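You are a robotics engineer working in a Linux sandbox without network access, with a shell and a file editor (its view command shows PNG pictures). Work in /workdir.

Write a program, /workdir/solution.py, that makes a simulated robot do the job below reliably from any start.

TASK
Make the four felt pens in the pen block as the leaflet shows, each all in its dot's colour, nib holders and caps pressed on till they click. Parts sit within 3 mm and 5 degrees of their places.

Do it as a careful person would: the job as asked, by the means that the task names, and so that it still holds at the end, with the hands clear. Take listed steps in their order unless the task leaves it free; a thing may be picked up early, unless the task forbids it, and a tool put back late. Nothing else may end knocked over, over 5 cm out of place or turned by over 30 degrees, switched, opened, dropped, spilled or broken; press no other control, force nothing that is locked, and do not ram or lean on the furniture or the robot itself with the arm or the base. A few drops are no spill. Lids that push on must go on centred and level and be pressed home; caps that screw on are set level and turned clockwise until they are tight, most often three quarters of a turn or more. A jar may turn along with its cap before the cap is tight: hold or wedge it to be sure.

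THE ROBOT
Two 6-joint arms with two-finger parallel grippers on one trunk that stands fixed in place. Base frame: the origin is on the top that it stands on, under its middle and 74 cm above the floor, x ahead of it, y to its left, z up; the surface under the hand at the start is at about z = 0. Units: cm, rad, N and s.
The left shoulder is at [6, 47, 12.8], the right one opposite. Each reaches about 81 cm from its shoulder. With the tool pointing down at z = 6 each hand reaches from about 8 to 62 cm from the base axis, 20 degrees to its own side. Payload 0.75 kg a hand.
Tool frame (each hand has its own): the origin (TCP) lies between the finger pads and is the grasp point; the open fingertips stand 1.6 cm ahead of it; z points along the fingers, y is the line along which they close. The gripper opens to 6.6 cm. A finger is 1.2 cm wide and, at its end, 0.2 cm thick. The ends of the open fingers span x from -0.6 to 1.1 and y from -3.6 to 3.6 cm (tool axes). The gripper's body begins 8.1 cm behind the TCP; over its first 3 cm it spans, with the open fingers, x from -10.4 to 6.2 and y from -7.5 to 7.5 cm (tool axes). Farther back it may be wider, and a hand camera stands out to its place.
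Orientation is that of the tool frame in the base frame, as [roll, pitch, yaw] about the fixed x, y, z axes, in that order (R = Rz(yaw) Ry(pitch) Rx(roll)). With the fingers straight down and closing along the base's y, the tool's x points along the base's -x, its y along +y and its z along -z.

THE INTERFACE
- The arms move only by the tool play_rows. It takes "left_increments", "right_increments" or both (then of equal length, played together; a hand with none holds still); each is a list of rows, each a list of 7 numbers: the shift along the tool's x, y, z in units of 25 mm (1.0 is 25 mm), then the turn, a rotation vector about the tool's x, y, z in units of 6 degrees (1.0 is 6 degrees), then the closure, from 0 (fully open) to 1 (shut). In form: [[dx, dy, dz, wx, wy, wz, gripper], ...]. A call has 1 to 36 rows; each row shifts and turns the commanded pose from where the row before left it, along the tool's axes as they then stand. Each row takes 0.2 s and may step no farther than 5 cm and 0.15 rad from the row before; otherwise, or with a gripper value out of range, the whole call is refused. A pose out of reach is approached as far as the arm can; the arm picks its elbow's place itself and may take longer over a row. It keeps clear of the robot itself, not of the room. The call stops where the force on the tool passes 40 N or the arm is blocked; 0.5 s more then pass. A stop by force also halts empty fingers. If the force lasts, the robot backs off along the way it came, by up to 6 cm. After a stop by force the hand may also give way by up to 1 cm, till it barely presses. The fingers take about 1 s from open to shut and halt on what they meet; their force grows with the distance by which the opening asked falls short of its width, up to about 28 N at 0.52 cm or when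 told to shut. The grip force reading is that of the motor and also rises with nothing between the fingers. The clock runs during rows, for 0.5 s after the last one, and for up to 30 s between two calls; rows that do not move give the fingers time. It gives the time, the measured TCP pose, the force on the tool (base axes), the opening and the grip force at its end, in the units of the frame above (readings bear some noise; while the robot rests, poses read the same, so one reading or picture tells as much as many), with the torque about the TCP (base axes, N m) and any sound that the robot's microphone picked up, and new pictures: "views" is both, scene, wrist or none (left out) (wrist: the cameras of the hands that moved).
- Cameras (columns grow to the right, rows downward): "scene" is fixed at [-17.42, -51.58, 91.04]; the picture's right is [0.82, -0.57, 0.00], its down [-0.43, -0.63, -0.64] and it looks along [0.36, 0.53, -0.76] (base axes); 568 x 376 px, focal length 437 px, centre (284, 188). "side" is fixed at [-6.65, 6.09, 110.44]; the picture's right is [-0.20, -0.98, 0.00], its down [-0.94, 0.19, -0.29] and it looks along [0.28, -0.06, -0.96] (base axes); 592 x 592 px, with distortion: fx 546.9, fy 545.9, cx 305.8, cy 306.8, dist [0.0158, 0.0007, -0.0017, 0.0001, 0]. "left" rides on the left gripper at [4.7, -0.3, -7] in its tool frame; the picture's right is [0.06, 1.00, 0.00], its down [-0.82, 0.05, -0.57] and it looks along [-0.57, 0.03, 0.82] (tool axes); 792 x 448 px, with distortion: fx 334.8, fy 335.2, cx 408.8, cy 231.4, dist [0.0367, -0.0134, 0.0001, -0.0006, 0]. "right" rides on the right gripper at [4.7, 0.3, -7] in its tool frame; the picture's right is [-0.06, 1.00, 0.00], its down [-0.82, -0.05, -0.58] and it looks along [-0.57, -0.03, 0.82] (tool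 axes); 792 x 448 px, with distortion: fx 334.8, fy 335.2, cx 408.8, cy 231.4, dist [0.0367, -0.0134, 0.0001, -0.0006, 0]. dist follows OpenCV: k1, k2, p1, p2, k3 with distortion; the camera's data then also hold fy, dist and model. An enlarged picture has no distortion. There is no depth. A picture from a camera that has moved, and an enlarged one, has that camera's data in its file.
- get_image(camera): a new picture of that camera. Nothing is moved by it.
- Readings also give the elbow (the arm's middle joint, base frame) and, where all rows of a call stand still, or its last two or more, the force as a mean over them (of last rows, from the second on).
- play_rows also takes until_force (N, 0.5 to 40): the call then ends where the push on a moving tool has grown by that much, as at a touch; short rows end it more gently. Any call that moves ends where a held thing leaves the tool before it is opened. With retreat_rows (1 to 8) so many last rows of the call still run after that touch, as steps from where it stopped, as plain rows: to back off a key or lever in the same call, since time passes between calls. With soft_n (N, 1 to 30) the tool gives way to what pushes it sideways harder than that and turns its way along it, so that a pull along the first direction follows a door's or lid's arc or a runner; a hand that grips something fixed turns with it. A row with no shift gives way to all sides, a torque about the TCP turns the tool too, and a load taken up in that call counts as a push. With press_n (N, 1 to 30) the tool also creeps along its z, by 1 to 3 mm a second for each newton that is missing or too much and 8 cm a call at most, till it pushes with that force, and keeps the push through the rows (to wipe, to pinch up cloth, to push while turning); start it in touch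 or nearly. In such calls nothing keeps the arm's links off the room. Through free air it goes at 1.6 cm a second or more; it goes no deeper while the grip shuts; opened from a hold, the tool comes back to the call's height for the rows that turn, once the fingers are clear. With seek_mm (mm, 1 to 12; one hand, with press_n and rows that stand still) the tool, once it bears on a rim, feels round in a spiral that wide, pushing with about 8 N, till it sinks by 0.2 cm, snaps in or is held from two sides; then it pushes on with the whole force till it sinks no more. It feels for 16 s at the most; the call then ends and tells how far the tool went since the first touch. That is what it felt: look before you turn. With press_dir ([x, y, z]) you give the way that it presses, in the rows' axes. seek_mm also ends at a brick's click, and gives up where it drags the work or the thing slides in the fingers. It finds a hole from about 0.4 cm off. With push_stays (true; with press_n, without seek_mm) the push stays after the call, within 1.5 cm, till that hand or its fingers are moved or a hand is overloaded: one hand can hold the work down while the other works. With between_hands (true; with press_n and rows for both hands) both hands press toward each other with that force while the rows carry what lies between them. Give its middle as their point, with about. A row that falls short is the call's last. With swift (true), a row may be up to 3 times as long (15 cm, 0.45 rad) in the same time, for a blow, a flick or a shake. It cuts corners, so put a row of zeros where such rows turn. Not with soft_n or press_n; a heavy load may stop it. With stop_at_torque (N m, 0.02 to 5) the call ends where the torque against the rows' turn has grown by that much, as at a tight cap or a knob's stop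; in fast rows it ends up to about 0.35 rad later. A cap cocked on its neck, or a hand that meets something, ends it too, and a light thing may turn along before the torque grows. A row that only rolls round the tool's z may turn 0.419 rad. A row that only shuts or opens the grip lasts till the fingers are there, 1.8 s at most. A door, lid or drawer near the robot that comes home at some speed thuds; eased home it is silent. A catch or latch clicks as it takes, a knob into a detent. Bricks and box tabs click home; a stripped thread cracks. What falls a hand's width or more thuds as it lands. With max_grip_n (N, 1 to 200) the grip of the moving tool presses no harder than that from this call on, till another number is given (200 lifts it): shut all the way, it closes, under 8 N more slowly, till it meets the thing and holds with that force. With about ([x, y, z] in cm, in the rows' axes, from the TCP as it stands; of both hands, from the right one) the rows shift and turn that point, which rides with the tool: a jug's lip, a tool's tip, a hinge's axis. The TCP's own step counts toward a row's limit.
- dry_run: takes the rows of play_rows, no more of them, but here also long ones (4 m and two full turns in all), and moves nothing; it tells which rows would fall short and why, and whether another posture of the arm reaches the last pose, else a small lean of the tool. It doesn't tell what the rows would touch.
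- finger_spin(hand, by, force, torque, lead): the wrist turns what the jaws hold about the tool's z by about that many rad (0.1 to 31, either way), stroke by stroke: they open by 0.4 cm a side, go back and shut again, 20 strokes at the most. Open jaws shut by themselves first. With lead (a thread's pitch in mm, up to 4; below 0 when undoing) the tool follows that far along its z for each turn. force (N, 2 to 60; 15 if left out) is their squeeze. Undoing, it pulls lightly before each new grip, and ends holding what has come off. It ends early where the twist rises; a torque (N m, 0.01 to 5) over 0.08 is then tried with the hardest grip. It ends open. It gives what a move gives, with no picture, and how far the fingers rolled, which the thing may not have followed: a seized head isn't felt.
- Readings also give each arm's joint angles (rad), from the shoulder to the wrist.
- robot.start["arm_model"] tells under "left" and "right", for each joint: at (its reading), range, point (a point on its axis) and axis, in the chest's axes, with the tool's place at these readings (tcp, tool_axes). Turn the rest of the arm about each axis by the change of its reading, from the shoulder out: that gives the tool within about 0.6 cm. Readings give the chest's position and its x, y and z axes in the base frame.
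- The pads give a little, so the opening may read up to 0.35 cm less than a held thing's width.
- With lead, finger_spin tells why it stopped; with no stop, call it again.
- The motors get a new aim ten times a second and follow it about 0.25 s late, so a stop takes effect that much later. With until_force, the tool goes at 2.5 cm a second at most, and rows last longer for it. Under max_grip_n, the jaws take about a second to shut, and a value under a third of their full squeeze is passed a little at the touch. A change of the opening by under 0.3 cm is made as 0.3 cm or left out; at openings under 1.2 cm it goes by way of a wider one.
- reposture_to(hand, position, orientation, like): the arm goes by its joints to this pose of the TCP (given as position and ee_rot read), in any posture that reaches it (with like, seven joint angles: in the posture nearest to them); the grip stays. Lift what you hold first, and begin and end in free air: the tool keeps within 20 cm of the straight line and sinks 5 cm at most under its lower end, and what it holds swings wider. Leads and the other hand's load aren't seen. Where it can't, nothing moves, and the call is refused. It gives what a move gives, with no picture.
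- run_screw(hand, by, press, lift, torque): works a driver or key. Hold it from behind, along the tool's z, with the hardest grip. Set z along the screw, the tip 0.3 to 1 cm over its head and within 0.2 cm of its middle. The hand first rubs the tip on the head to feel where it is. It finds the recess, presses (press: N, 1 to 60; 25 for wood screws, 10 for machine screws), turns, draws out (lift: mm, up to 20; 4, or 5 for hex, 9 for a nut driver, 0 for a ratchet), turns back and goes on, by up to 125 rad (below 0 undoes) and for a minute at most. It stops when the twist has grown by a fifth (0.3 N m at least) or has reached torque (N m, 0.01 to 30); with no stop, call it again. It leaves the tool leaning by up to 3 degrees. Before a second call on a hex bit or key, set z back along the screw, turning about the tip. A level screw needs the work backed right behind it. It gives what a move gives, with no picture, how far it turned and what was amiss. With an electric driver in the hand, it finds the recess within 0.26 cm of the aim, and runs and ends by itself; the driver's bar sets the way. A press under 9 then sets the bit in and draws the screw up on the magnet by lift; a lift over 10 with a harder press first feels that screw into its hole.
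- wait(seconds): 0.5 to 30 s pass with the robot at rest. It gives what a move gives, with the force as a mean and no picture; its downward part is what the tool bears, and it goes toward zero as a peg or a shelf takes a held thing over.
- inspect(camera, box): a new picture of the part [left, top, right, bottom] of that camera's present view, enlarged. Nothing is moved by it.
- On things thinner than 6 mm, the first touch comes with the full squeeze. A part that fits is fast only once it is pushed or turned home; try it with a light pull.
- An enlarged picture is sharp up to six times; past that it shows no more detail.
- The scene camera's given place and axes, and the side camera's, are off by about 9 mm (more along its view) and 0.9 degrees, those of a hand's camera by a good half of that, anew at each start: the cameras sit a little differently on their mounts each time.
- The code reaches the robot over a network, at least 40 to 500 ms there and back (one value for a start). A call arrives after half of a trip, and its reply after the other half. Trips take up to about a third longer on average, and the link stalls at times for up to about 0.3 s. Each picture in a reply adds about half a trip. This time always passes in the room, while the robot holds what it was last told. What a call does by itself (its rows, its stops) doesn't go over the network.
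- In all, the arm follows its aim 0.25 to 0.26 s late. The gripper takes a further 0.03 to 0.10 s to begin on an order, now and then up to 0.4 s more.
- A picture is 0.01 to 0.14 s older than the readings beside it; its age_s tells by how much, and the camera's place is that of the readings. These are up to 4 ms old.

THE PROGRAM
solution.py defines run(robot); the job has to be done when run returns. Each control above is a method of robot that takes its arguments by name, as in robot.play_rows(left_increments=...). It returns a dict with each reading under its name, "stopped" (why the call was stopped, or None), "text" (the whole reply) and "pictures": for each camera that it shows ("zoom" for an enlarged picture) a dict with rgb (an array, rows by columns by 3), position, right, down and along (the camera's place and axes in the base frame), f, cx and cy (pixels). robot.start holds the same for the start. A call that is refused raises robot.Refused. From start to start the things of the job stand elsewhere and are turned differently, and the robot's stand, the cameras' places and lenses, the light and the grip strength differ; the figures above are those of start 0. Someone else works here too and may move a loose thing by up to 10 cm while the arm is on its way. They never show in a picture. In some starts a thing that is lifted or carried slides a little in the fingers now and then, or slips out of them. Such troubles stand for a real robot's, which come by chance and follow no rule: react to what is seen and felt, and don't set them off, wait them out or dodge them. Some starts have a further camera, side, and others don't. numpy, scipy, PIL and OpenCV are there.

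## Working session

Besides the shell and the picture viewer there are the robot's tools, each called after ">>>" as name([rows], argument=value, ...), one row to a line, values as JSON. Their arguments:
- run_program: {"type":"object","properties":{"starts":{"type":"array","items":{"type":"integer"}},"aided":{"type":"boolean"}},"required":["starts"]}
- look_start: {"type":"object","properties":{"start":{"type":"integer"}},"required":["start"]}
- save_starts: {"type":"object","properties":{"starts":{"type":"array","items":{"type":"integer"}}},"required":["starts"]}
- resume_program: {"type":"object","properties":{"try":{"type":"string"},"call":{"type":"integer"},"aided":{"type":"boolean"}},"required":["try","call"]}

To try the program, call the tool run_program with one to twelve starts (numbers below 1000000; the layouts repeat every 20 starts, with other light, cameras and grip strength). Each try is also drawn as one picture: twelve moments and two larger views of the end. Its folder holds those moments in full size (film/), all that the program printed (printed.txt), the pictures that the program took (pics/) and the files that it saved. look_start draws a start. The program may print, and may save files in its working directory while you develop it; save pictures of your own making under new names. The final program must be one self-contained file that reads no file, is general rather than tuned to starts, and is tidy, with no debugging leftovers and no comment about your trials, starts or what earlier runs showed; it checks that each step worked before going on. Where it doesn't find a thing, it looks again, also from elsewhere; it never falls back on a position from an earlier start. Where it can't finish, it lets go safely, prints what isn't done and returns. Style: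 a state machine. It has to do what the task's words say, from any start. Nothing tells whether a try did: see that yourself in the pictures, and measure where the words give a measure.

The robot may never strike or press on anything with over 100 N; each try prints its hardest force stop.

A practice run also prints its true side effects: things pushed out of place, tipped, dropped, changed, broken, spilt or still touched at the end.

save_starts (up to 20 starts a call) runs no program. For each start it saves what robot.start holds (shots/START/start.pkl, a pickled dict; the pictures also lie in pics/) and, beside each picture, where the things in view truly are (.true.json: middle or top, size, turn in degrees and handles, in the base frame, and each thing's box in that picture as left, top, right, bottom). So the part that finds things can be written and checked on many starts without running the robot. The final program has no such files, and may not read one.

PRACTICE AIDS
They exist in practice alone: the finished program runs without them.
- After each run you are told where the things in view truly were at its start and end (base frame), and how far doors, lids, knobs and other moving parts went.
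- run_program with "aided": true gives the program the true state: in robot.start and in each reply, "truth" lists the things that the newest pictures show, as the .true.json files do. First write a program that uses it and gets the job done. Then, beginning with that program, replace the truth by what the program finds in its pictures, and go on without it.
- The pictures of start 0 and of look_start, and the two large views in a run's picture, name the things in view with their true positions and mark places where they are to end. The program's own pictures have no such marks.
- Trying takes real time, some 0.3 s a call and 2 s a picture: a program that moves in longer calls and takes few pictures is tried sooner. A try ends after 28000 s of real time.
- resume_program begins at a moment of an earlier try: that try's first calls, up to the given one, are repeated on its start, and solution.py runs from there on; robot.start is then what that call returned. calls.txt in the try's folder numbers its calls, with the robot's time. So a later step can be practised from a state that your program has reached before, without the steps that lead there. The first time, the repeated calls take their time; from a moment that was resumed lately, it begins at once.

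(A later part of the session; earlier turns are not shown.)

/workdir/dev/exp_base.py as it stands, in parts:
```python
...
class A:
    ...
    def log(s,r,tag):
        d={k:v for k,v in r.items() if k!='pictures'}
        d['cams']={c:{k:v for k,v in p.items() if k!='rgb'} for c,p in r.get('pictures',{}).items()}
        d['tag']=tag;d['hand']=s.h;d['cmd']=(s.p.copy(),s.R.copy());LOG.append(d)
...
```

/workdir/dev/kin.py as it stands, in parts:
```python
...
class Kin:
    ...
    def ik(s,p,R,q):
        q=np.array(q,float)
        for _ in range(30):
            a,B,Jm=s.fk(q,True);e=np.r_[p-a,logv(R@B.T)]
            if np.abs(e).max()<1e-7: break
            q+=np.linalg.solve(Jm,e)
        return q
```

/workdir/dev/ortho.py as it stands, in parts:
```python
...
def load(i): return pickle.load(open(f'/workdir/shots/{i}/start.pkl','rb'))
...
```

>>> run_program(starts=[1,4,9,13])

```text
start 1: the program ran to its end; ended at 50 s after 43 calls; force stops 0; side effects: none; picture: runs/006_start1/film.png
truly, at the start (base frame, cm): red pen barrel middle [30.7, 30.0, 5.3], turned -86.0 degrees; red ink core middle [23.3, 34.5, 5.7], turned -86.0 degrees; yellow pen barrel middle [29.9, 40.0, 5.3], turned -86.0 degrees; yellow ink core middle [24.1, 24.5, 5.7], turned -86.0 degrees; green pen barrel middle [31.0, 25.0, 5.3], turned -86.0 degrees; green ink core middle [22.9, 39.5, 5.7], turned -86.0 degrees; blue pen barrel middle [30.3, 35.0, 5.3], turned -86.0 degrees; blue ink core middle [23.7, 29.5, 5.7], turned -86.0 degrees; red nib holder middle [25.7, -20.6, 0.8], turned -68.0 degrees; red jumbo cap middle [29.1, -23.3, 1.8], turned -90.0 degrees; yellow nib holder middle [24.8, -30.1, 3.1], turned -91.0 degrees; yellow jumbo cap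 middle [31.8, -35.2, 2.8], turned -91.0 degrees; green nib holder middle [24.8, -35.1, 3.1], turned -91.0 degrees; green jumbo cap middle [31.5, -27.2, 1.8], turned 39.0 degrees; blue nib holder middle [36.2, -44.7, 0.8], turned 16.0 degrees; blue jumbo cap middle [27.7, -42.9, 1.8], turned 111.0 degrees
truly, at the end (base frame, cm): red pen barrel middle [30.7, 30.0, 5.3], turned -86.0 degrees; red ink core middle [23.3, 34.5, 5.7], turned -86.0 degrees; yellow pen barrel middle [29.9, 40.0, 5.3], turned -86.0 degrees; yellow ink core middle [24.1, 24.5, 5.7], turned -86.0 degrees; green pen barrel middle [31.0, 25.0, 5.3], turned -86.0 degrees; green ink core middle [22.9, 39.5, 5.7], turned -86.0 degrees; blue pen barrel middle [30.3, 35.0, 5.3], turned -86.0 degrees; blue ink core middle [23.7, 29.5, 5.7], turned -86.0 degrees; red nib holder middle [25.7, -20.6, 0.8], turned -68.0 degrees; red jumbo cap middle [29.1, -23.3, 1.8], turned -90.0 degrees; yellow nib holder middle [24.8, -30.1, 3.1], turned -91.0 degrees; yellow jumbo cap middle [31.8, -35.2, 2.8], turned -91.0 degrees; green nib holder middle [24.8, -35.1, 3.1], turned -91.0 degrees; green jumbo cap middle [31.5, -27.2, 1.8], turned 39.0 degrees; blue nib holder middle [36.2, -44.7, 0.8], turned 16.0 degrees; blue jumbo cap middle [27.7, -42.9, 1.8], turned 111.0 degrees
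real 59.17751741409302 1798306560.2635632

start 4: the program ran to its end; ended at 47 s after 43 calls; force stops 0; side effects: none; picture: runs/006_start4/film.png
truly, at the start (base frame, cm): red pen barrel middle [33.9, 33.5, 5.3], turned -91.0 degrees; red ink core middle [26.9, 38.6, 5.7], turned -91.0 degrees; yellow pen barrel middle [34.0, 43.5, 5.3], turned -91.0 degrees; yellow ink core middle [26.8, 28.6, 5.7], turned -91.0 degrees; green pen barrel middle [33.8, 28.5, 5.3], turned -91.0 degrees; green ink core middle [27.0, 43.6, 5.7], turned -91.0 degrees; blue pen barrel middle [33.9, 38.5, 5.3], turned -91.0 degrees; blue ink core middle [26.9, 33.6, 5.7], turned -91.0 degrees; red nib holder middle [40.5, -13.2, 0.8], turned 1.0 degrees; red jumbo cap middle [37.1, -37.8, 1.8], turned 51.0 degrees; yellow nib holder middle [29.6, -33.0, 1.6], turned -46.0 degrees; yellow jumbo cap middle [36.4, -30.2, 2.8], turned -83.0 degrees; green nib holder middle [32.2, -22.3, 1.6], turned 56.0 degrees; green jumbo cap middle [35.8, -25.3, 2.8], turned -83.0 degrees; blue nib holder middle [27.9, -41.4, 0.8], turned -35.0 degrees; blue jumbo cap middle [41.0, -8.5, 1.1], turned -3.0 degrees
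truly, at the end (base frame, cm): red pen barrel middle [33.9, 33.5, 5.3], turned -91.0 degrees; red ink core middle [26.9, 38.6, 5.7], turned -91.0 degrees; yellow pen barrel middle [34.0, 43.5, 5.3], turned -91.0 degrees; yellow ink core middle [26.8, 28.6, 5.7], turned -91.0 degrees; green pen barrel middle [33.8, 28.5, 5.3], turned -91.0 degrees; green ink core middle [27.0, 43.6, 5.7], turned -91.0 degrees; blue pen barrel middle [33.9, 38.5, 5.3], turned -91.0 degrees; blue ink core middle [26.9, 33.6, 5.7], turned -91.0 degrees; red nib holder middle [40.5, -13.2, 0.8], turned 1.0 degrees; red jumbo cap middle [37.1, -37.8, 1.8], turned 51.0 degrees; yellow nib holder middle [29.6, -33.0, 1.6], turned -46.0 degrees; yellow jumbo cap middle [36.4, -30.2, 2.8], turned -83.0 degrees; green nib holder middle [32.2, -22.3, 1.6], turned 56.0 degrees; green jumbo cap middle [35.8, -25.3, 2.8], turned -83.0 degrees; blue nib holder middle [27.9, -41.4, 0.8], turned -35.0 degrees; blue jumbo cap middle [41.0, -8.5, 1.1], turned -3.0 degrees
real 57.4427604675293 1798306556.1062427

start 9: the program ran to its end; ended at 43 s after 43 calls; force stops 0; side effects: none; picture: runs/006_start9/film.png
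truly, at the start (base frame, cm): red pen barrel middle [36.0, 34.6, 5.3], turned -69.0 degrees; red ink core middle [27.6, 36.7, 5.7], turned -69.0 degrees; yellow pen barrel middle [32.4, 43.9, 5.3], turned -69.0 degrees; yellow ink core middle [31.3, 27.4, 5.7], turned -69.0 degrees; green pen barrel middle [37.8, 29.9, 5.3], turned -69.0 degrees; green ink core middle [25.8, 41.4, 5.7], turned -69.0 degrees; blue pen barrel middle [34.2, 39.2, 5.3], turned -69.0 degrees; blue ink core middle [29.5, 32.0, 5.7], turned -69.0 degrees; red nib holder middle [33.4, -10.8, 0.8], turned -170.0 degrees; red jumbo cap middle [57.7, -40.3, 1.1], turned -93.0 degrees; yellow nib holder middle [31.5, -28.6, 1.6], turned 169.0 degrees; yellow jumbo cap middle [36.4, -33.6, 2.8], turned -87.0 degrees; green nib holder middle [26.8, -30.5, 1.6], turned -172.0 degrees; green jumbo cap middle [36.1, -28.6, 2.8], turned -87.0 degrees; blue nib holder middle [23.3, -42.1, 0.8], turned 140.0 degrees; blue jumbo cap middle [41.2, -4.6, 1.1], turned 40.0 degrees
truly, at the end (base frame, cm): red pen barrel middle [36.0, 34.6, 5.3], turned -69.0 degrees; red ink core middle [27.6, 36.7, 5.7], turned -69.0 degrees; yellow pen barrel middle [32.4, 43.9, 5.3], turned -69.0 degrees; yellow ink core middle [31.3, 27.4, 5.7], turned -69.0 degrees; green pen barrel middle [37.8, 29.9, 5.3], turned -69.0 degrees; green ink core middle [25.8, 41.4, 5.7], turned -69.0 degrees; blue pen barrel middle [34.2, 39.2, 5.3], turned -69.0 degrees; blue ink core middle [29.5, 32.0, 5.7], turned -69.0 degrees; red nib holder middle [33.4, -10.8, 0.8], turned -170.0 degrees; red jumbo cap middle [57.7, -40.3, 1.1], turned -93.0 degrees; yellow nib holder middle [31.5, -28.6, 1.6], turned 169.0 degrees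; yellow jumbo cap middle [36.4, -33.6, 2.8], turned -87.0 degrees; green nib holder middle [26.8, -30.5, 1.6], turned -172.0 degrees; green jumbo cap middle [36.1, -28.6, 2.8], turned -87.0 degrees; blue nib holder middle [23.3, -42.1, 0.8], turned 140.0 degrees; blue jumbo cap middle [41.2, -4.6, 1.1], turned 40.0 degrees
real 51.914270877838135 1798306550.6117704

start 13: the program ran to its end; ended at 54 s after 44 calls; force stops 5, the hardest at 45 N; side effects: none; picture: runs/006_start13/film.png
truly, at the start (base frame, cm): red pen barrel middle [31.0, 29.2, 5.3], turned -82.0 degrees; red ink core middle [23.3, 33.1, 5.7], turned -82.0 degrees; yellow pen barrel middle [29.5, 39.1, 5.3], turned -82.0 degrees; yellow ink core middle [24.8, 23.2, 5.7], turned -82.0 degrees; green pen barrel middle [31.7, 24.2, 5.3], turned -82.0 degrees; green ink core middle [22.6, 38.0, 5.7], turned -82.0 degrees; blue pen barrel middle [30.3, 34.1, 5.3], turned -82.0 degrees; blue ink core middle [24.1, 28.2, 5.7], turned -82.0 degrees; red nib holder middle [28.7, -14.8, 0.8], turned -178.0 degrees; red jumbo cap middle [13.0, -13.4, 1.1], turned 36.0 degrees; yellow nib holder middle [25.0, -31.8, 3.1], turned -87.0 degrees; yellow jumbo cap middle [32.2, -36.5, 2.8], turned -87.0 degrees; green nib holder middle [25.3, -36.8, 3.1], turned -87.0 degrees; green jumbo cap middle [32.0, -31.5, 2.8], turned -87.0 degrees; blue nib holder middle [12.2, -22.3, 0.9], turned 62.0 degrees; blue jumbo cap middle [10.3, -19.8, 1.1], turned 59.0 degrees
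truly, at the end (base frame, cm): red pen barrel middle [31.0, 29.2, 5.3], turned -82.0 degrees; red ink core middle [23.3, 33.1, 5.7], turned -82.0 degrees; yellow pen barrel middle [29.5, 39.1, 5.3], turned -82.0 degrees; yellow ink core middle [24.8, 23.2, 5.7], turned -82.0 degrees; green pen barrel middle [31.7, 24.2, 5.3], turned -82.0 degrees; green ink core middle [22.6, 38.0, 5.7], turned -82.0 degrees; blue pen barrel middle [30.3, 34.1, 5.3], turned -82.0 degrees; blue ink core middle [24.1, 28.2, 5.7], turned -82.0 degrees; red nib holder middle [28.7, -14.8, 0.8], turned -178.0 degrees; red jumbo cap middle [13.0, -13.4, 1.1], turned 36.0 degrees; yellow nib holder middle [25.0, -31.8, 3.1], turned -87.0 degrees; yellow jumbo cap middle [32.2, -36.5, 2.8], turned -87.0 degrees; green nib holder middle [25.3, -36.8, 3.1], turned -87.0 degrees; green jumbo cap middle [32.0, -31.5, 2.8], turned -87.0 degrees; blue nib holder middle [12.2, -22.3, 0.9], turned 62.0 degrees; blue jumbo cap middle [10.3, -19.8, 1.1], turned 59.0 degrees
real 65.48221588134766 1798306563.9811325
```

```bash
cd /workdir; cat > dev/an3.py <<'E'
import sys; sys.path.insert(0,'/workdir/dev')
from kin import *
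np.set_printoptions(precision=1,suppress=True,linewidth=200,sign=' ')
for s in(1,4,9,13):
    st=pickle.load(open(f'shots/{s}/start.pkl','rb'));L=pickle.load(open(f'runs/006_start{s}/log.pkl','rb'))
    print('start',s)
    for d in L:
        h=d['hand'];K=Kin(st,h)
        q=np.array(d[h+'_joint angles'])[J];e=(q-K.ik(*d['cmd'],q))*1000
        if d['stopped'] and not d['tag'].startswith('img'): print('   STOP',h,d['tag'],d['cmd'][0],d[h+'_position'],d[h+'_wrist_force'],d['stopped'][:200])
        if 'out of reach' in d['text']: print('   ',[l for l in d['text'].split('\n') if 'out of' in l])
        if d['tag']=='fr-': em=e;Fm=np.array(d[h+'_wrist_force'])
        if d['tag']=='fr+': print(' ',h[0],d['cmd'][0],'w',(em-e)/2,'b',(em+e)/2,'F',Fm,np.array(d[h+'_wrist_force']))
E
python3 dev/an3.py
```

```text
start 1
  r [ 24. -40.  28.] w [ 0.   8.5 -9.5  2.5  6.   0. ] b [ 4.2  4.3  9.5 -0.7 -1.1  3.9] F [ 1.7  2.5  3.1] [-2.3 -1.3 -3.5]
  l [ 24.  40.  28.] w [ 3.5  8.  -8.   2.5  2.5  2.5] b [-1.2  6.7  6.6  0.2  1.8 -3.4] F [ 2.2 -0.7  2.3] [-2.4  1.5 -3. ]
    ['left hand out of reach, approached as far as the arm can: row 11 (row 11: the arm is stretched; short by 2.3 cm and 0.0 rad)']
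  l [23.5 -0.5 26. ] w [-1.  13.  -2.5  2.5  1.5  3.5] b [ -18.6 -188.5  398.9    1.7 -176.4  -17.6] F [ 0.4 -1.2 -2.7] [-1.7  4.2 -2.5]
  l [ 22.  14.  27.] w [ 3.5  6.  -3.5  0.5  2.5  3.5] b [-29.5 -54.4  85.4   1.8 -11.1 -30.7] F [ 2.6 -4.9  2.7] [-2.3  2.5 -2.5]
  l [ 22.  30.  27.] w [ 3.5  7.  -7.   3.   6.   2.5] b [-66.4 -48.6  51.5  -0.6  12.9 -67.6] F [ 0.5 -2.4  1.7] [-1.1  1.8 -2.7]
  r [ 38. -28.  28.] w [ 1.  13.5 -8.5  4.   6.5 -2.5] b [-2.8 12.7  9.4  0.6  0.2 -1.6] F [ 5.6  2.6  2.7] [-4.  -2.7 -2.8]
  r [24. -2. 27.] w [  2.5  21.  -17.5   1.   10.5   0.5] b [-2.8 18.2 13.5  0.3 -3.5 -0.4] F [  3.6  10.7   4.7] [-2.8 -6.5 -3.5]
start 4
  r [ 24. -40.  28.] w [ 1.   6.5 -8.   4.   4.5  2. ] b [ 0.7  5.2  8.3  0.7  0.3 -4.6] F [ 1.4  1.   1.5] [-2.7 -0.2 -2.8]
  l [ 24.  40.  28.] w [ 1.5  7.  -8.   1.5  5.   2.5] b [ 1.9  5.3  8.5  1.2 -2.1 -1.5] F [ 2.1 -2.   2.9] [-1.7  1.7 -2.8]
    ['left hand out of reach, approached as far as the arm can: row 11 (row 11: joint 5 at its end (1 is at the shoulder); short by 2.2 cm and 0.0 rad)']
    ['left hand out of reach, approached as far as the arm can: row 1 (row 1: joint 5 at its end (1 is at the shoulder); short by 1.1 cm and 0.087 rad)']
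    ['left hand out of reach, approached as far as the arm can: row 1 (row 1: the arm is stretched; short by 1.5 cm and 0.052 rad)']
    ['left hand out of reach, approached as far as the arm can: row 1 (row 1: joint 5 at its end (1 is at the shoulder); short by 0.7 cm and 0.017 rad)']
  l [ 40.1  27.6  33. ] w [-36189.  -80429.5  -6465.1 -73867.1 -13604.2  42807.5] b [ 36366.   75052.6  17161.6  75638.9   8101.1 -41236.2] F [-2.2  3.2 -1.1] [  4.1 -10.4   5.2]
    ['left hand out of reach, approached as far as the arm can: row 18 (row 18: joint 6 at its end (1 is at the shoulder); short by 0.4 cm and 0.052 rad)']
    ['left hand out of reach, approached as far as the arm can: row 1 (row 1: joint 6 at its end (1 is at the shoulder); short by 1.2 cm and 0.035 rad)']
  l [ 22.  14.  27.] w [ 2.5  0.  -7.  -1.5  0.   2.5] b [  -69.8  -225.7   279.3 -6500.5 -1467.5  7935. ] F [ 1.2 -2.6  0.6] [ 0.6  0.4 -1.2]
    ['left hand out of reach, approached as far as the arm can: row 1 (row 1: joint 6 at its end (1 is at the shoulder); short by 1.6 cm and 0.0 rad)']
  l [ 22.  30.  27.] w [  -0.    -9.     7.  3161.6   -0.5 6264.2] b [ 3435.2  1404.6  -119.  -9910.4  3601.2  5372.4] F [-1.1  3.5 -1.4] [ 1.6 -3.8  1.7]
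  r [ 38. -28.  28.] w [ 1.  13.5 -9.   1.5  5.   1.5] b [-0.5 12.6 11.6 -1.9 -2.8  2.8] F [ 5.6  2.5  3. ] [-3.8 -2.9 -3.6]
    ['right hand out of reach, approached as far as the arm can: row 2 (row 2: the arm would meet the other arm; short by 0.4 cm and 0.0 rad)']
  r [24. -2. 27.] w [  2.   19.  -18.    2.5  11.    5.5] b [-3.  17.5  1.9 -5.3  2.8 -8. ] F [ 3.8  8.2  4.1] [-3.8 -8.6 -4.8]
start 9
  r [ 24. -40.  28.] w [ 2.5  6.  -8.   3.5  4.5 -0. ] b [ 1.8  4.   5.4 -1.8  2.6 -0.1] F [ 3.1  1.2  2.6] [-2.4 -0.6 -2.8]
  l [ 24.  40.  28.] w [ 0.   5.5 -8.   4.5  2.5  3. ] b [ 2.9  6.7  8.2 -2.8  1.6  0.7] F [ 2.9 -0.5  2.8] [-2.   0.2 -1.8]
    ['left hand out of reach, approached as far as the arm can: row 11 (row 11: the arm is stretched; short by 2.4 cm and 0.0 rad)']
  l [ 20.1   8.5  19.7] w [ 1.  10.5 -8.   4.   3.   4.5] b [-21.1 -62.  109.7  -1.5 -29.2 -19.5] F [ 2.5 -4.6  0.7] [-2.   5.  -1.4]
  l [ 22.  14.  27.] w [ 2.  11.  -9.5  2.   3.5  4.5] b [-28.8 -61.7  98.8  -0.7 -19.2 -32.5] F [ 2.9 -5.3  1.8] [-1.4  3.9 -1.9]
  l [ 22.  30.  27.] w [ 1.   7.5 -7.5  4.   4.5  0.5] b [-73.2 -44.   46.8  -1.6  14.4 -70.9] F [ 3.3 -2.4  2. ] [-1.5  1.8 -2.6]
  r [ 38. -28.  28.] w [ 3.  10.5 -8.5  1.5  6.   4.5] b [-0.7 13.8  6.9  1.1  1.9 -1.6] F [ 5.6  2.9  2. ] [-4.5 -2.  -3.2]
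  r [24. -2. 27.] w [ -1.   16.5 -10.5   3.    7.    3.5] b [ 0.7 24.3 -2.1 -0.7  7.8  0.6] F [  4.3  11.2   4.9] [-3.7 -7.7 -3.5]
start 13
  r [ 24. -40.  28.] w [ 3.5  6.  -8.   1.   3.5  3.5] b [ 1.3  3.6  7.6 -1.4  1.8  1.1] F [ 2.3  1.3  3.7] [-2.5 -1.1 -4. ]
  l [ 24.  40.  28.] w [ 5.   4.5 -7.   4.   3.5  7. ] b [ 0.3  2.3  9.7  0.8  1.6 -0.8] F [ 2.9 -1.1  3.8] [-1.2  0.2 -3.1]
    ['left hand out of reach, approached as far as the arm can: row 11 (row 11: the arm is stretched; short by 2.3 cm and 0.0 rad)']
    ["left hand out of reach, approached as far as the arm can: row 1 (row 1: the arm would meet the robot's body; short by 1.4 cm and 0.035 rad)"]
    ["left hand out of reach, approached as far as the arm can: row 1 (row 1: the arm would meet the robot's body; short by 1.0 cm and 0.052 rad)"]
    ["left hand out of reach, approached as far as the arm can: row 1 (row 1: the arm would meet the robot's body; short by 1.1 cm and 0.052 rad)"]
   STOP left fr+ [  0.8  43.9 -22.1] [13.0, 22.02, 3.38] [0.0, 1.6, 1.7] stopped in row 2 (left hand): the force on the tool passed its limit at 45 N (the readings are from after the stop); the commanded pose is now the measured one
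  l [  0.8  43.9 -22.1] w [ -20414.8  -24603.    53406.5  232124.2    2057.1 -231486.2] b [  11580.7  -27576.7   48202.4 -209632.2  -44994.2  218506.8] F [  0.5   3.4  13.7] [ 0.   1.6  1.7]
   STOP left  [ 22.  14.  27.] [13.02, 21.56, 3.42] [-0.4, -2.0, 0.4] stopped in row 2 (left hand): the force on the tool passed its limit at 40 N (the readings are from after the stop); the commanded pose is now the measured one
    ["left hand out of reach, approached as far as the arm can: row 1 (row 1: the arm would meet the robot's body; short by 0.6 cm and 0.017 rad)"]
   STOP left fr- [ 22.  14.  27.] [13.17, 21.68, 3.39] [1.3, -2.3, -1.8] stopped in row 2 (left hand): the force on the tool passed its limit at 40 N (the readings are from after the stop); the commanded pose is now the measured one
   STOP left  [ 23.1  13.7  25.8] [13.28, 21.61, 3.4] [0.1, -2.3, -1.8] stopped in row 2 (left hand): the force on the tool passed its limit at 40 N (the readings are from after the stop); the commanded pose is now the measured one
    ["left hand out of reach, approached as far as the arm can: row 1 (row 1: the arm would meet the robot's body; short by 1.0 cm and 0.017 rad)"]
  l [ 22.  14.  27.] w [125658.8   -350.2  -2713.7  53557.3   6726.1 211146.1] b [132161.9  11855.2  -1192.1 -62504.4   1920.6  76354.3] F [ 1.3 -2.3 -1.8] [ 0.9 -2.9 -3.6]
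    ["left hand out of reach, approached as far as the arm can: row 1 (row 1: the arm would meet the robot's body; short by 3.2 cm and 0.0 rad)"]
   STOP left  [ 21.5  30.1  25.8] [12.67, 22.14, 3.39] [-0.5, 0.2, 1.2] stopped in row 1 (left hand): the force on the tool passed its limit at 40 N (the readings are from after the stop); the commanded pose is now the measured one
    ["left hand out of reach, approached as far as the arm can: row 1 (row 1: the arm would meet the robot's body; short by 0.6 cm and 0.017 rad)"]
  l [ 22.  30.  27.] w [-33690.9   3891.4   3538.  -16406.8 -35910.4  -4896.5] b [  84470.6   21242.3   -2408.9 -109070.5   21375.7 -145311.9] F [-0.7 -3.6 -2.7] [-0.7  2.   1.2]
  r [ 38. -28.  28.] w [ 0.5 12.  -9.   1.5  4.5  3. ] b [ 3.1 10.  10.7 -2.   2.4  0.3] F [ 5.1  3.6  3.3] [-2.1 -1.2 -1. ]
  r [24. -2. 27.] w [  3.   18.5 -13.    1.    7.    1.5] b [ 3.  10.7 22.5 -1.9 -5.7 -1. ] F [ 3.1  8.8  4.8] [-0.7 -3.9 -1.7]
```

```bash
cd /workdir && ls -la . dev runs viz | head -120 && cat dev/kin.py && cat dev/exp_base.py
```

```text
.:
total 40
drwxr-xr-x  8 agent agent 4096 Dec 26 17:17 .
drwxr-xr-x 22 root  root  4096 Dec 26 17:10 ..
drwxr-xr-x  2 agent agent 4096 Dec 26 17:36 dev
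drwxr-xr-x  2 agent agent 4096 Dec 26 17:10 pics
drwxr-xr-x 13 agent agent 4096 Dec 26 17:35 runs
drwxr-xr-x 22 agent agent 4096 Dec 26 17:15 shots
-rw-r--r--  1 agent agent 4951 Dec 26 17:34 solution.py
drwxr-xr-x  3 agent agent 4096 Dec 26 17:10 start0
drwxr-xr-x  2 agent agent 4096 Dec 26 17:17 viz

dev:
total 504
drwxr-xr-x 2 agent agent   4096 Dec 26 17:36 .
drwxr-xr-x 8 agent agent   4096 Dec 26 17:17 ..
-rw-r--r-- 1 agent agent    509 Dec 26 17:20 an1.py
-rw-r--r-- 1 agent agent   1003 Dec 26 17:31 an2.py
-rw-r--r-- 1 agent agent    851 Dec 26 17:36 an3.py
-rw-r--r-- 1 agent agent   4687 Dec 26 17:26 cal1.py
-rw-r--r-- 1 agent agent   5243 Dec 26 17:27 cal2.py
-rw-r--r-- 1 agent agent   1374 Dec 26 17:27 cal3.py
-rw-r--r-- 1 agent agent   2077 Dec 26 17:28 cal4.py
-rw-r--r-- 1 agent agent   1704 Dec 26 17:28 cal5.py
-rw-r--r-- 1 agent agent 379706 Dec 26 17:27 cal_block.pkl
-rw-r--r-- 1 agent agent  48869 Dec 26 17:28 cal_rack.pkl
-rw-r--r-- 1 agent agent    656 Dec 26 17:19 e1.py
-rw-r--r-- 1 agent agent   2265 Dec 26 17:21 e2.py
-rw-r--r-- 1 agent agent   1265 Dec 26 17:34 e3.py
-rw-r--r-- 1 agent agent   2384 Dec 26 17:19 exp_base.py
-rw-r--r-- 1 agent agent   1302 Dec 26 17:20 kin.py
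-rw-r--r-- 1 agent agent    773 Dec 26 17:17 mont.py
-rw-r--r-- 1 agent agent   1067 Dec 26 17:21 ortho.py
-rw-r--r-- 1 agent agent    888 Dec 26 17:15 sheet.py
-rw-r--r-- 1 agent agent    838 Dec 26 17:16 truth.py

runs:
total 52
drwxr-xr-x 13 agent agent 4096 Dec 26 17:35 .
drwxr-xr-x  8 agent agent 4096 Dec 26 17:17 ..
drwxr-xr-x  4 agent agent 4096 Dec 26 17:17 002_start0
drwxr-xr-x  4 agent agent 4096 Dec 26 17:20 003_start0
drwxr-xr-x  4 agent agent 4096 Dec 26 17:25 004_start0
drwxr-xr-x  4 agent agent 4096 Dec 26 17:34 005_start1
drwxr-xr-x  4 agent agent 4096 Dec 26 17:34 005_start13
drwxr-xr-x  4 agent agent 4096 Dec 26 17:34 005_start4
drwxr-xr-x  4 agent agent 4096 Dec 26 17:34 005_start9
drwxr-xr-x  4 agent agent 4096 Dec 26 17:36 006_start1
drwxr-xr-x  4 agent agent 4096 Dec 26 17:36 006_start13
drwxr-xr-x  4 agent agent 4096 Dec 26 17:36 006_start4
drwxr-xr-x  4 agent agent 4096 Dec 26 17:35 006_start9

viz:
total 19716
drwxr-xr-x 2 agent agent    4096 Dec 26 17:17 .
drwxr-xr-x 8 agent agent    4096 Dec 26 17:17 ..
-rw-r--r-- 1 agent agent 1398454 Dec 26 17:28 a.png
-rw-r--r-- 1 agent agent 2034233 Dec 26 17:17 b.png
-rw-r--r-- 1 agent agent 2044534 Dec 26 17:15 scene_0.png
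-rw-r--r-- 1 agent agent 2120597 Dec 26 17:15 scene_12.png
-rw-r--r-- 1 agent agent  700607 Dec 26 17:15 scene_18.png
-rw-r--r-- 1 agent agent 2049765 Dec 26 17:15 scene_6.png
-rw-r--r-- 1 agent agent 2909878 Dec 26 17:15 side_0.png
-rw-r--r-- 1 agent agent 2857029 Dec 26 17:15 side_12.png
-rw-r--r-- 1 agent agent  927801 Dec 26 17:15 side_18.png
-rw-r--r-- 1 agent agent 3116868 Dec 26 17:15 side_6.png
import numpy as np, pickle
from scipy.spatial.transform import Rotation as Rot
def rpy(a): return Rot.from_euler('xyz',a).as_matrix()
def rv(v): return Rot.from_rotvec(v).as_matrix()
def logv(R): return Rot.from_matrix(R).as_rotvec()
J=[0,1,3,4,5,6]
class Kin:
    def __init__(s,start,h):
        m=start['arm_model'][h];c=np.array(start['chest position']);
        s.q0=np.array(m['at'])[J];s.ax=np.array(m['axis'])[J];s.ax/=np.linalg.norm(s.ax,axis=1)[:,None]
        c=np.array(start[h+'_position'])-np.array(m['tcp'])
        s.pt=np.array(m['point'])[J]+c;s.p0=np.array(m['tcp'])+c
        U,_,V=np.linalg.svd(np.array(m['tool_axes']).T);s.R0=U@V
        s.rng=np.array(m['range'])[J]
    def fk(s,q,jac=False):
        R=np.eye(3);t=np.zeros(3);A=[];P=[]
        for i in range(6):
            A.append(R@s.ax[i]);P.append(R@s.pt[i]+t)
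            Ri=rv(s.ax[i]*(q[i]-s.q0[i]));t=R@(s.pt[i]-Ri@s.pt[i])+t;R=R@Ri
        p=R@s.p0+t;Rt=R@s.R0
        if not jac: return p,Rt
        A=np.array(A);P=np.array(P)
        return p,Rt,np.vstack([np.cross(A,p-P).T,A.T])
    def ik(s,p,R,q):
        q=np.array(q,float)
        for _ in range(30):
            a,B,Jm=s.fk(q,True);e=np.r_[p-a,logv(R@B.T)]
            if np.abs(e).max()<1e-7: break
            q+=np.linalg.solve(Jm,e)
        return q
import numpy as np, pickle, time, os
from scipy.spatial.transform import Rotation as Rot
LOG=[]
def rpy(a): return Rot.from_euler('xyz',a).as_matrix()
def rv(v): return Rot.from_rotvec(v).as_matrix()
def logv(R): return Rot.from_matrix(R).as_rotvec()
DOWN=np.diag([-1.,1,-1])
def down(yaw=0,pitch=0,roll=0):
    return rv([0,0,np.radians(yaw)])@DOWN@rv([0,np.radians(pitch),0])@rv([np.radians(roll),0,0])
class A:
    def __init__(s,robot,h):
        s.r=robot;s.h=h;s.last=robot.start
        s.p=np.array(robot.start[h+'_position'],float);s.R=rpy(robot.start[h+'_ee_rot']);s.g=0.
    def pose(s): return np.array(s.last[s.h+'_position']),rpy(s.last[s.h+'_ee_rot'])
    def log(s,r,tag):
        d={k:v for k,v in r.items() if k!='pictures'}
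        d['cams']={c:{k:v for k,v in p.items() if k!='rgb'} for c,p in r.get('pictures',{}).items()}
        d['tag']=tag;d['hand']=s.h;d['cmd']=(s.p.copy(),s.R.copy());LOG.append(d)
    def go(s,p=None,R=None,g=None,step=2.5,hold=0,tag='',show=True,**kw):
        p=s.p if p is None else np.array(p,float);R=s.R if R is None else R
        if g is not None: s.g=g
        w=logv(s.R.T@R)
        n=int(max(1,np.ceil(np.linalg.norm(p-s.p)/step),np.ceil(np.linalg.norm(w)/0.12)))
        rows=[];Rc=s.R
        for i in range(n):
            rows.append([*(Rc.T@(p-s.p)/n/2.5),*(np.degrees(w/n)/6),s.g]);Rc=Rc@rv(w/n)
        rows+= [[0,0,0,0,0,0,s.g]]*hold
        rows=[[float(x) for x in r] for r in rows]
        for i in range(0,len(rows),36):
            r=s.r.play_rows(**{s.h+'_increments':rows[i:i+36]},**kw)
        s.p=p;s.R=R;s.last=r;s.log(r,tag)
        if show: s.show(tag)
        return r
    def show(s,tag=''):
        r=s.last;p,R=s.pose()
        print(f"{tag:10s} t={r['clock']:.1f} cmd {np.round(s.p,2)} err {np.round(p-s.p,2)} rot {np.round(np.degrees(logv(R@s.R.T)),2)} F {r[s.h+'_wrist_force']} w {r[s.h+'_gripper_width']} gf {r[s.h+'_grasp_force']} stop {r['stopped']}")
    def zoom(s,box,tag='',cam=None):
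        r=s.r.inspect(camera=cam or s.h,box=[int(b) for b in box]);r.update({k:v for k,v in s.last.items() if k not in r});s.log(r,'zoom '+tag);return r['pictures']['zoom']
    def img(s,tag='',cam=None):
        r=s.r.get_image(camera=cam or s.h);r.update({k:v for k,v in s.last.items() if k not in r});s.log(r,'img '+tag);return r['pictures'][cam or s.h]
def save(): pickle.dump(LOG,open('log.pkl','wb'))
```

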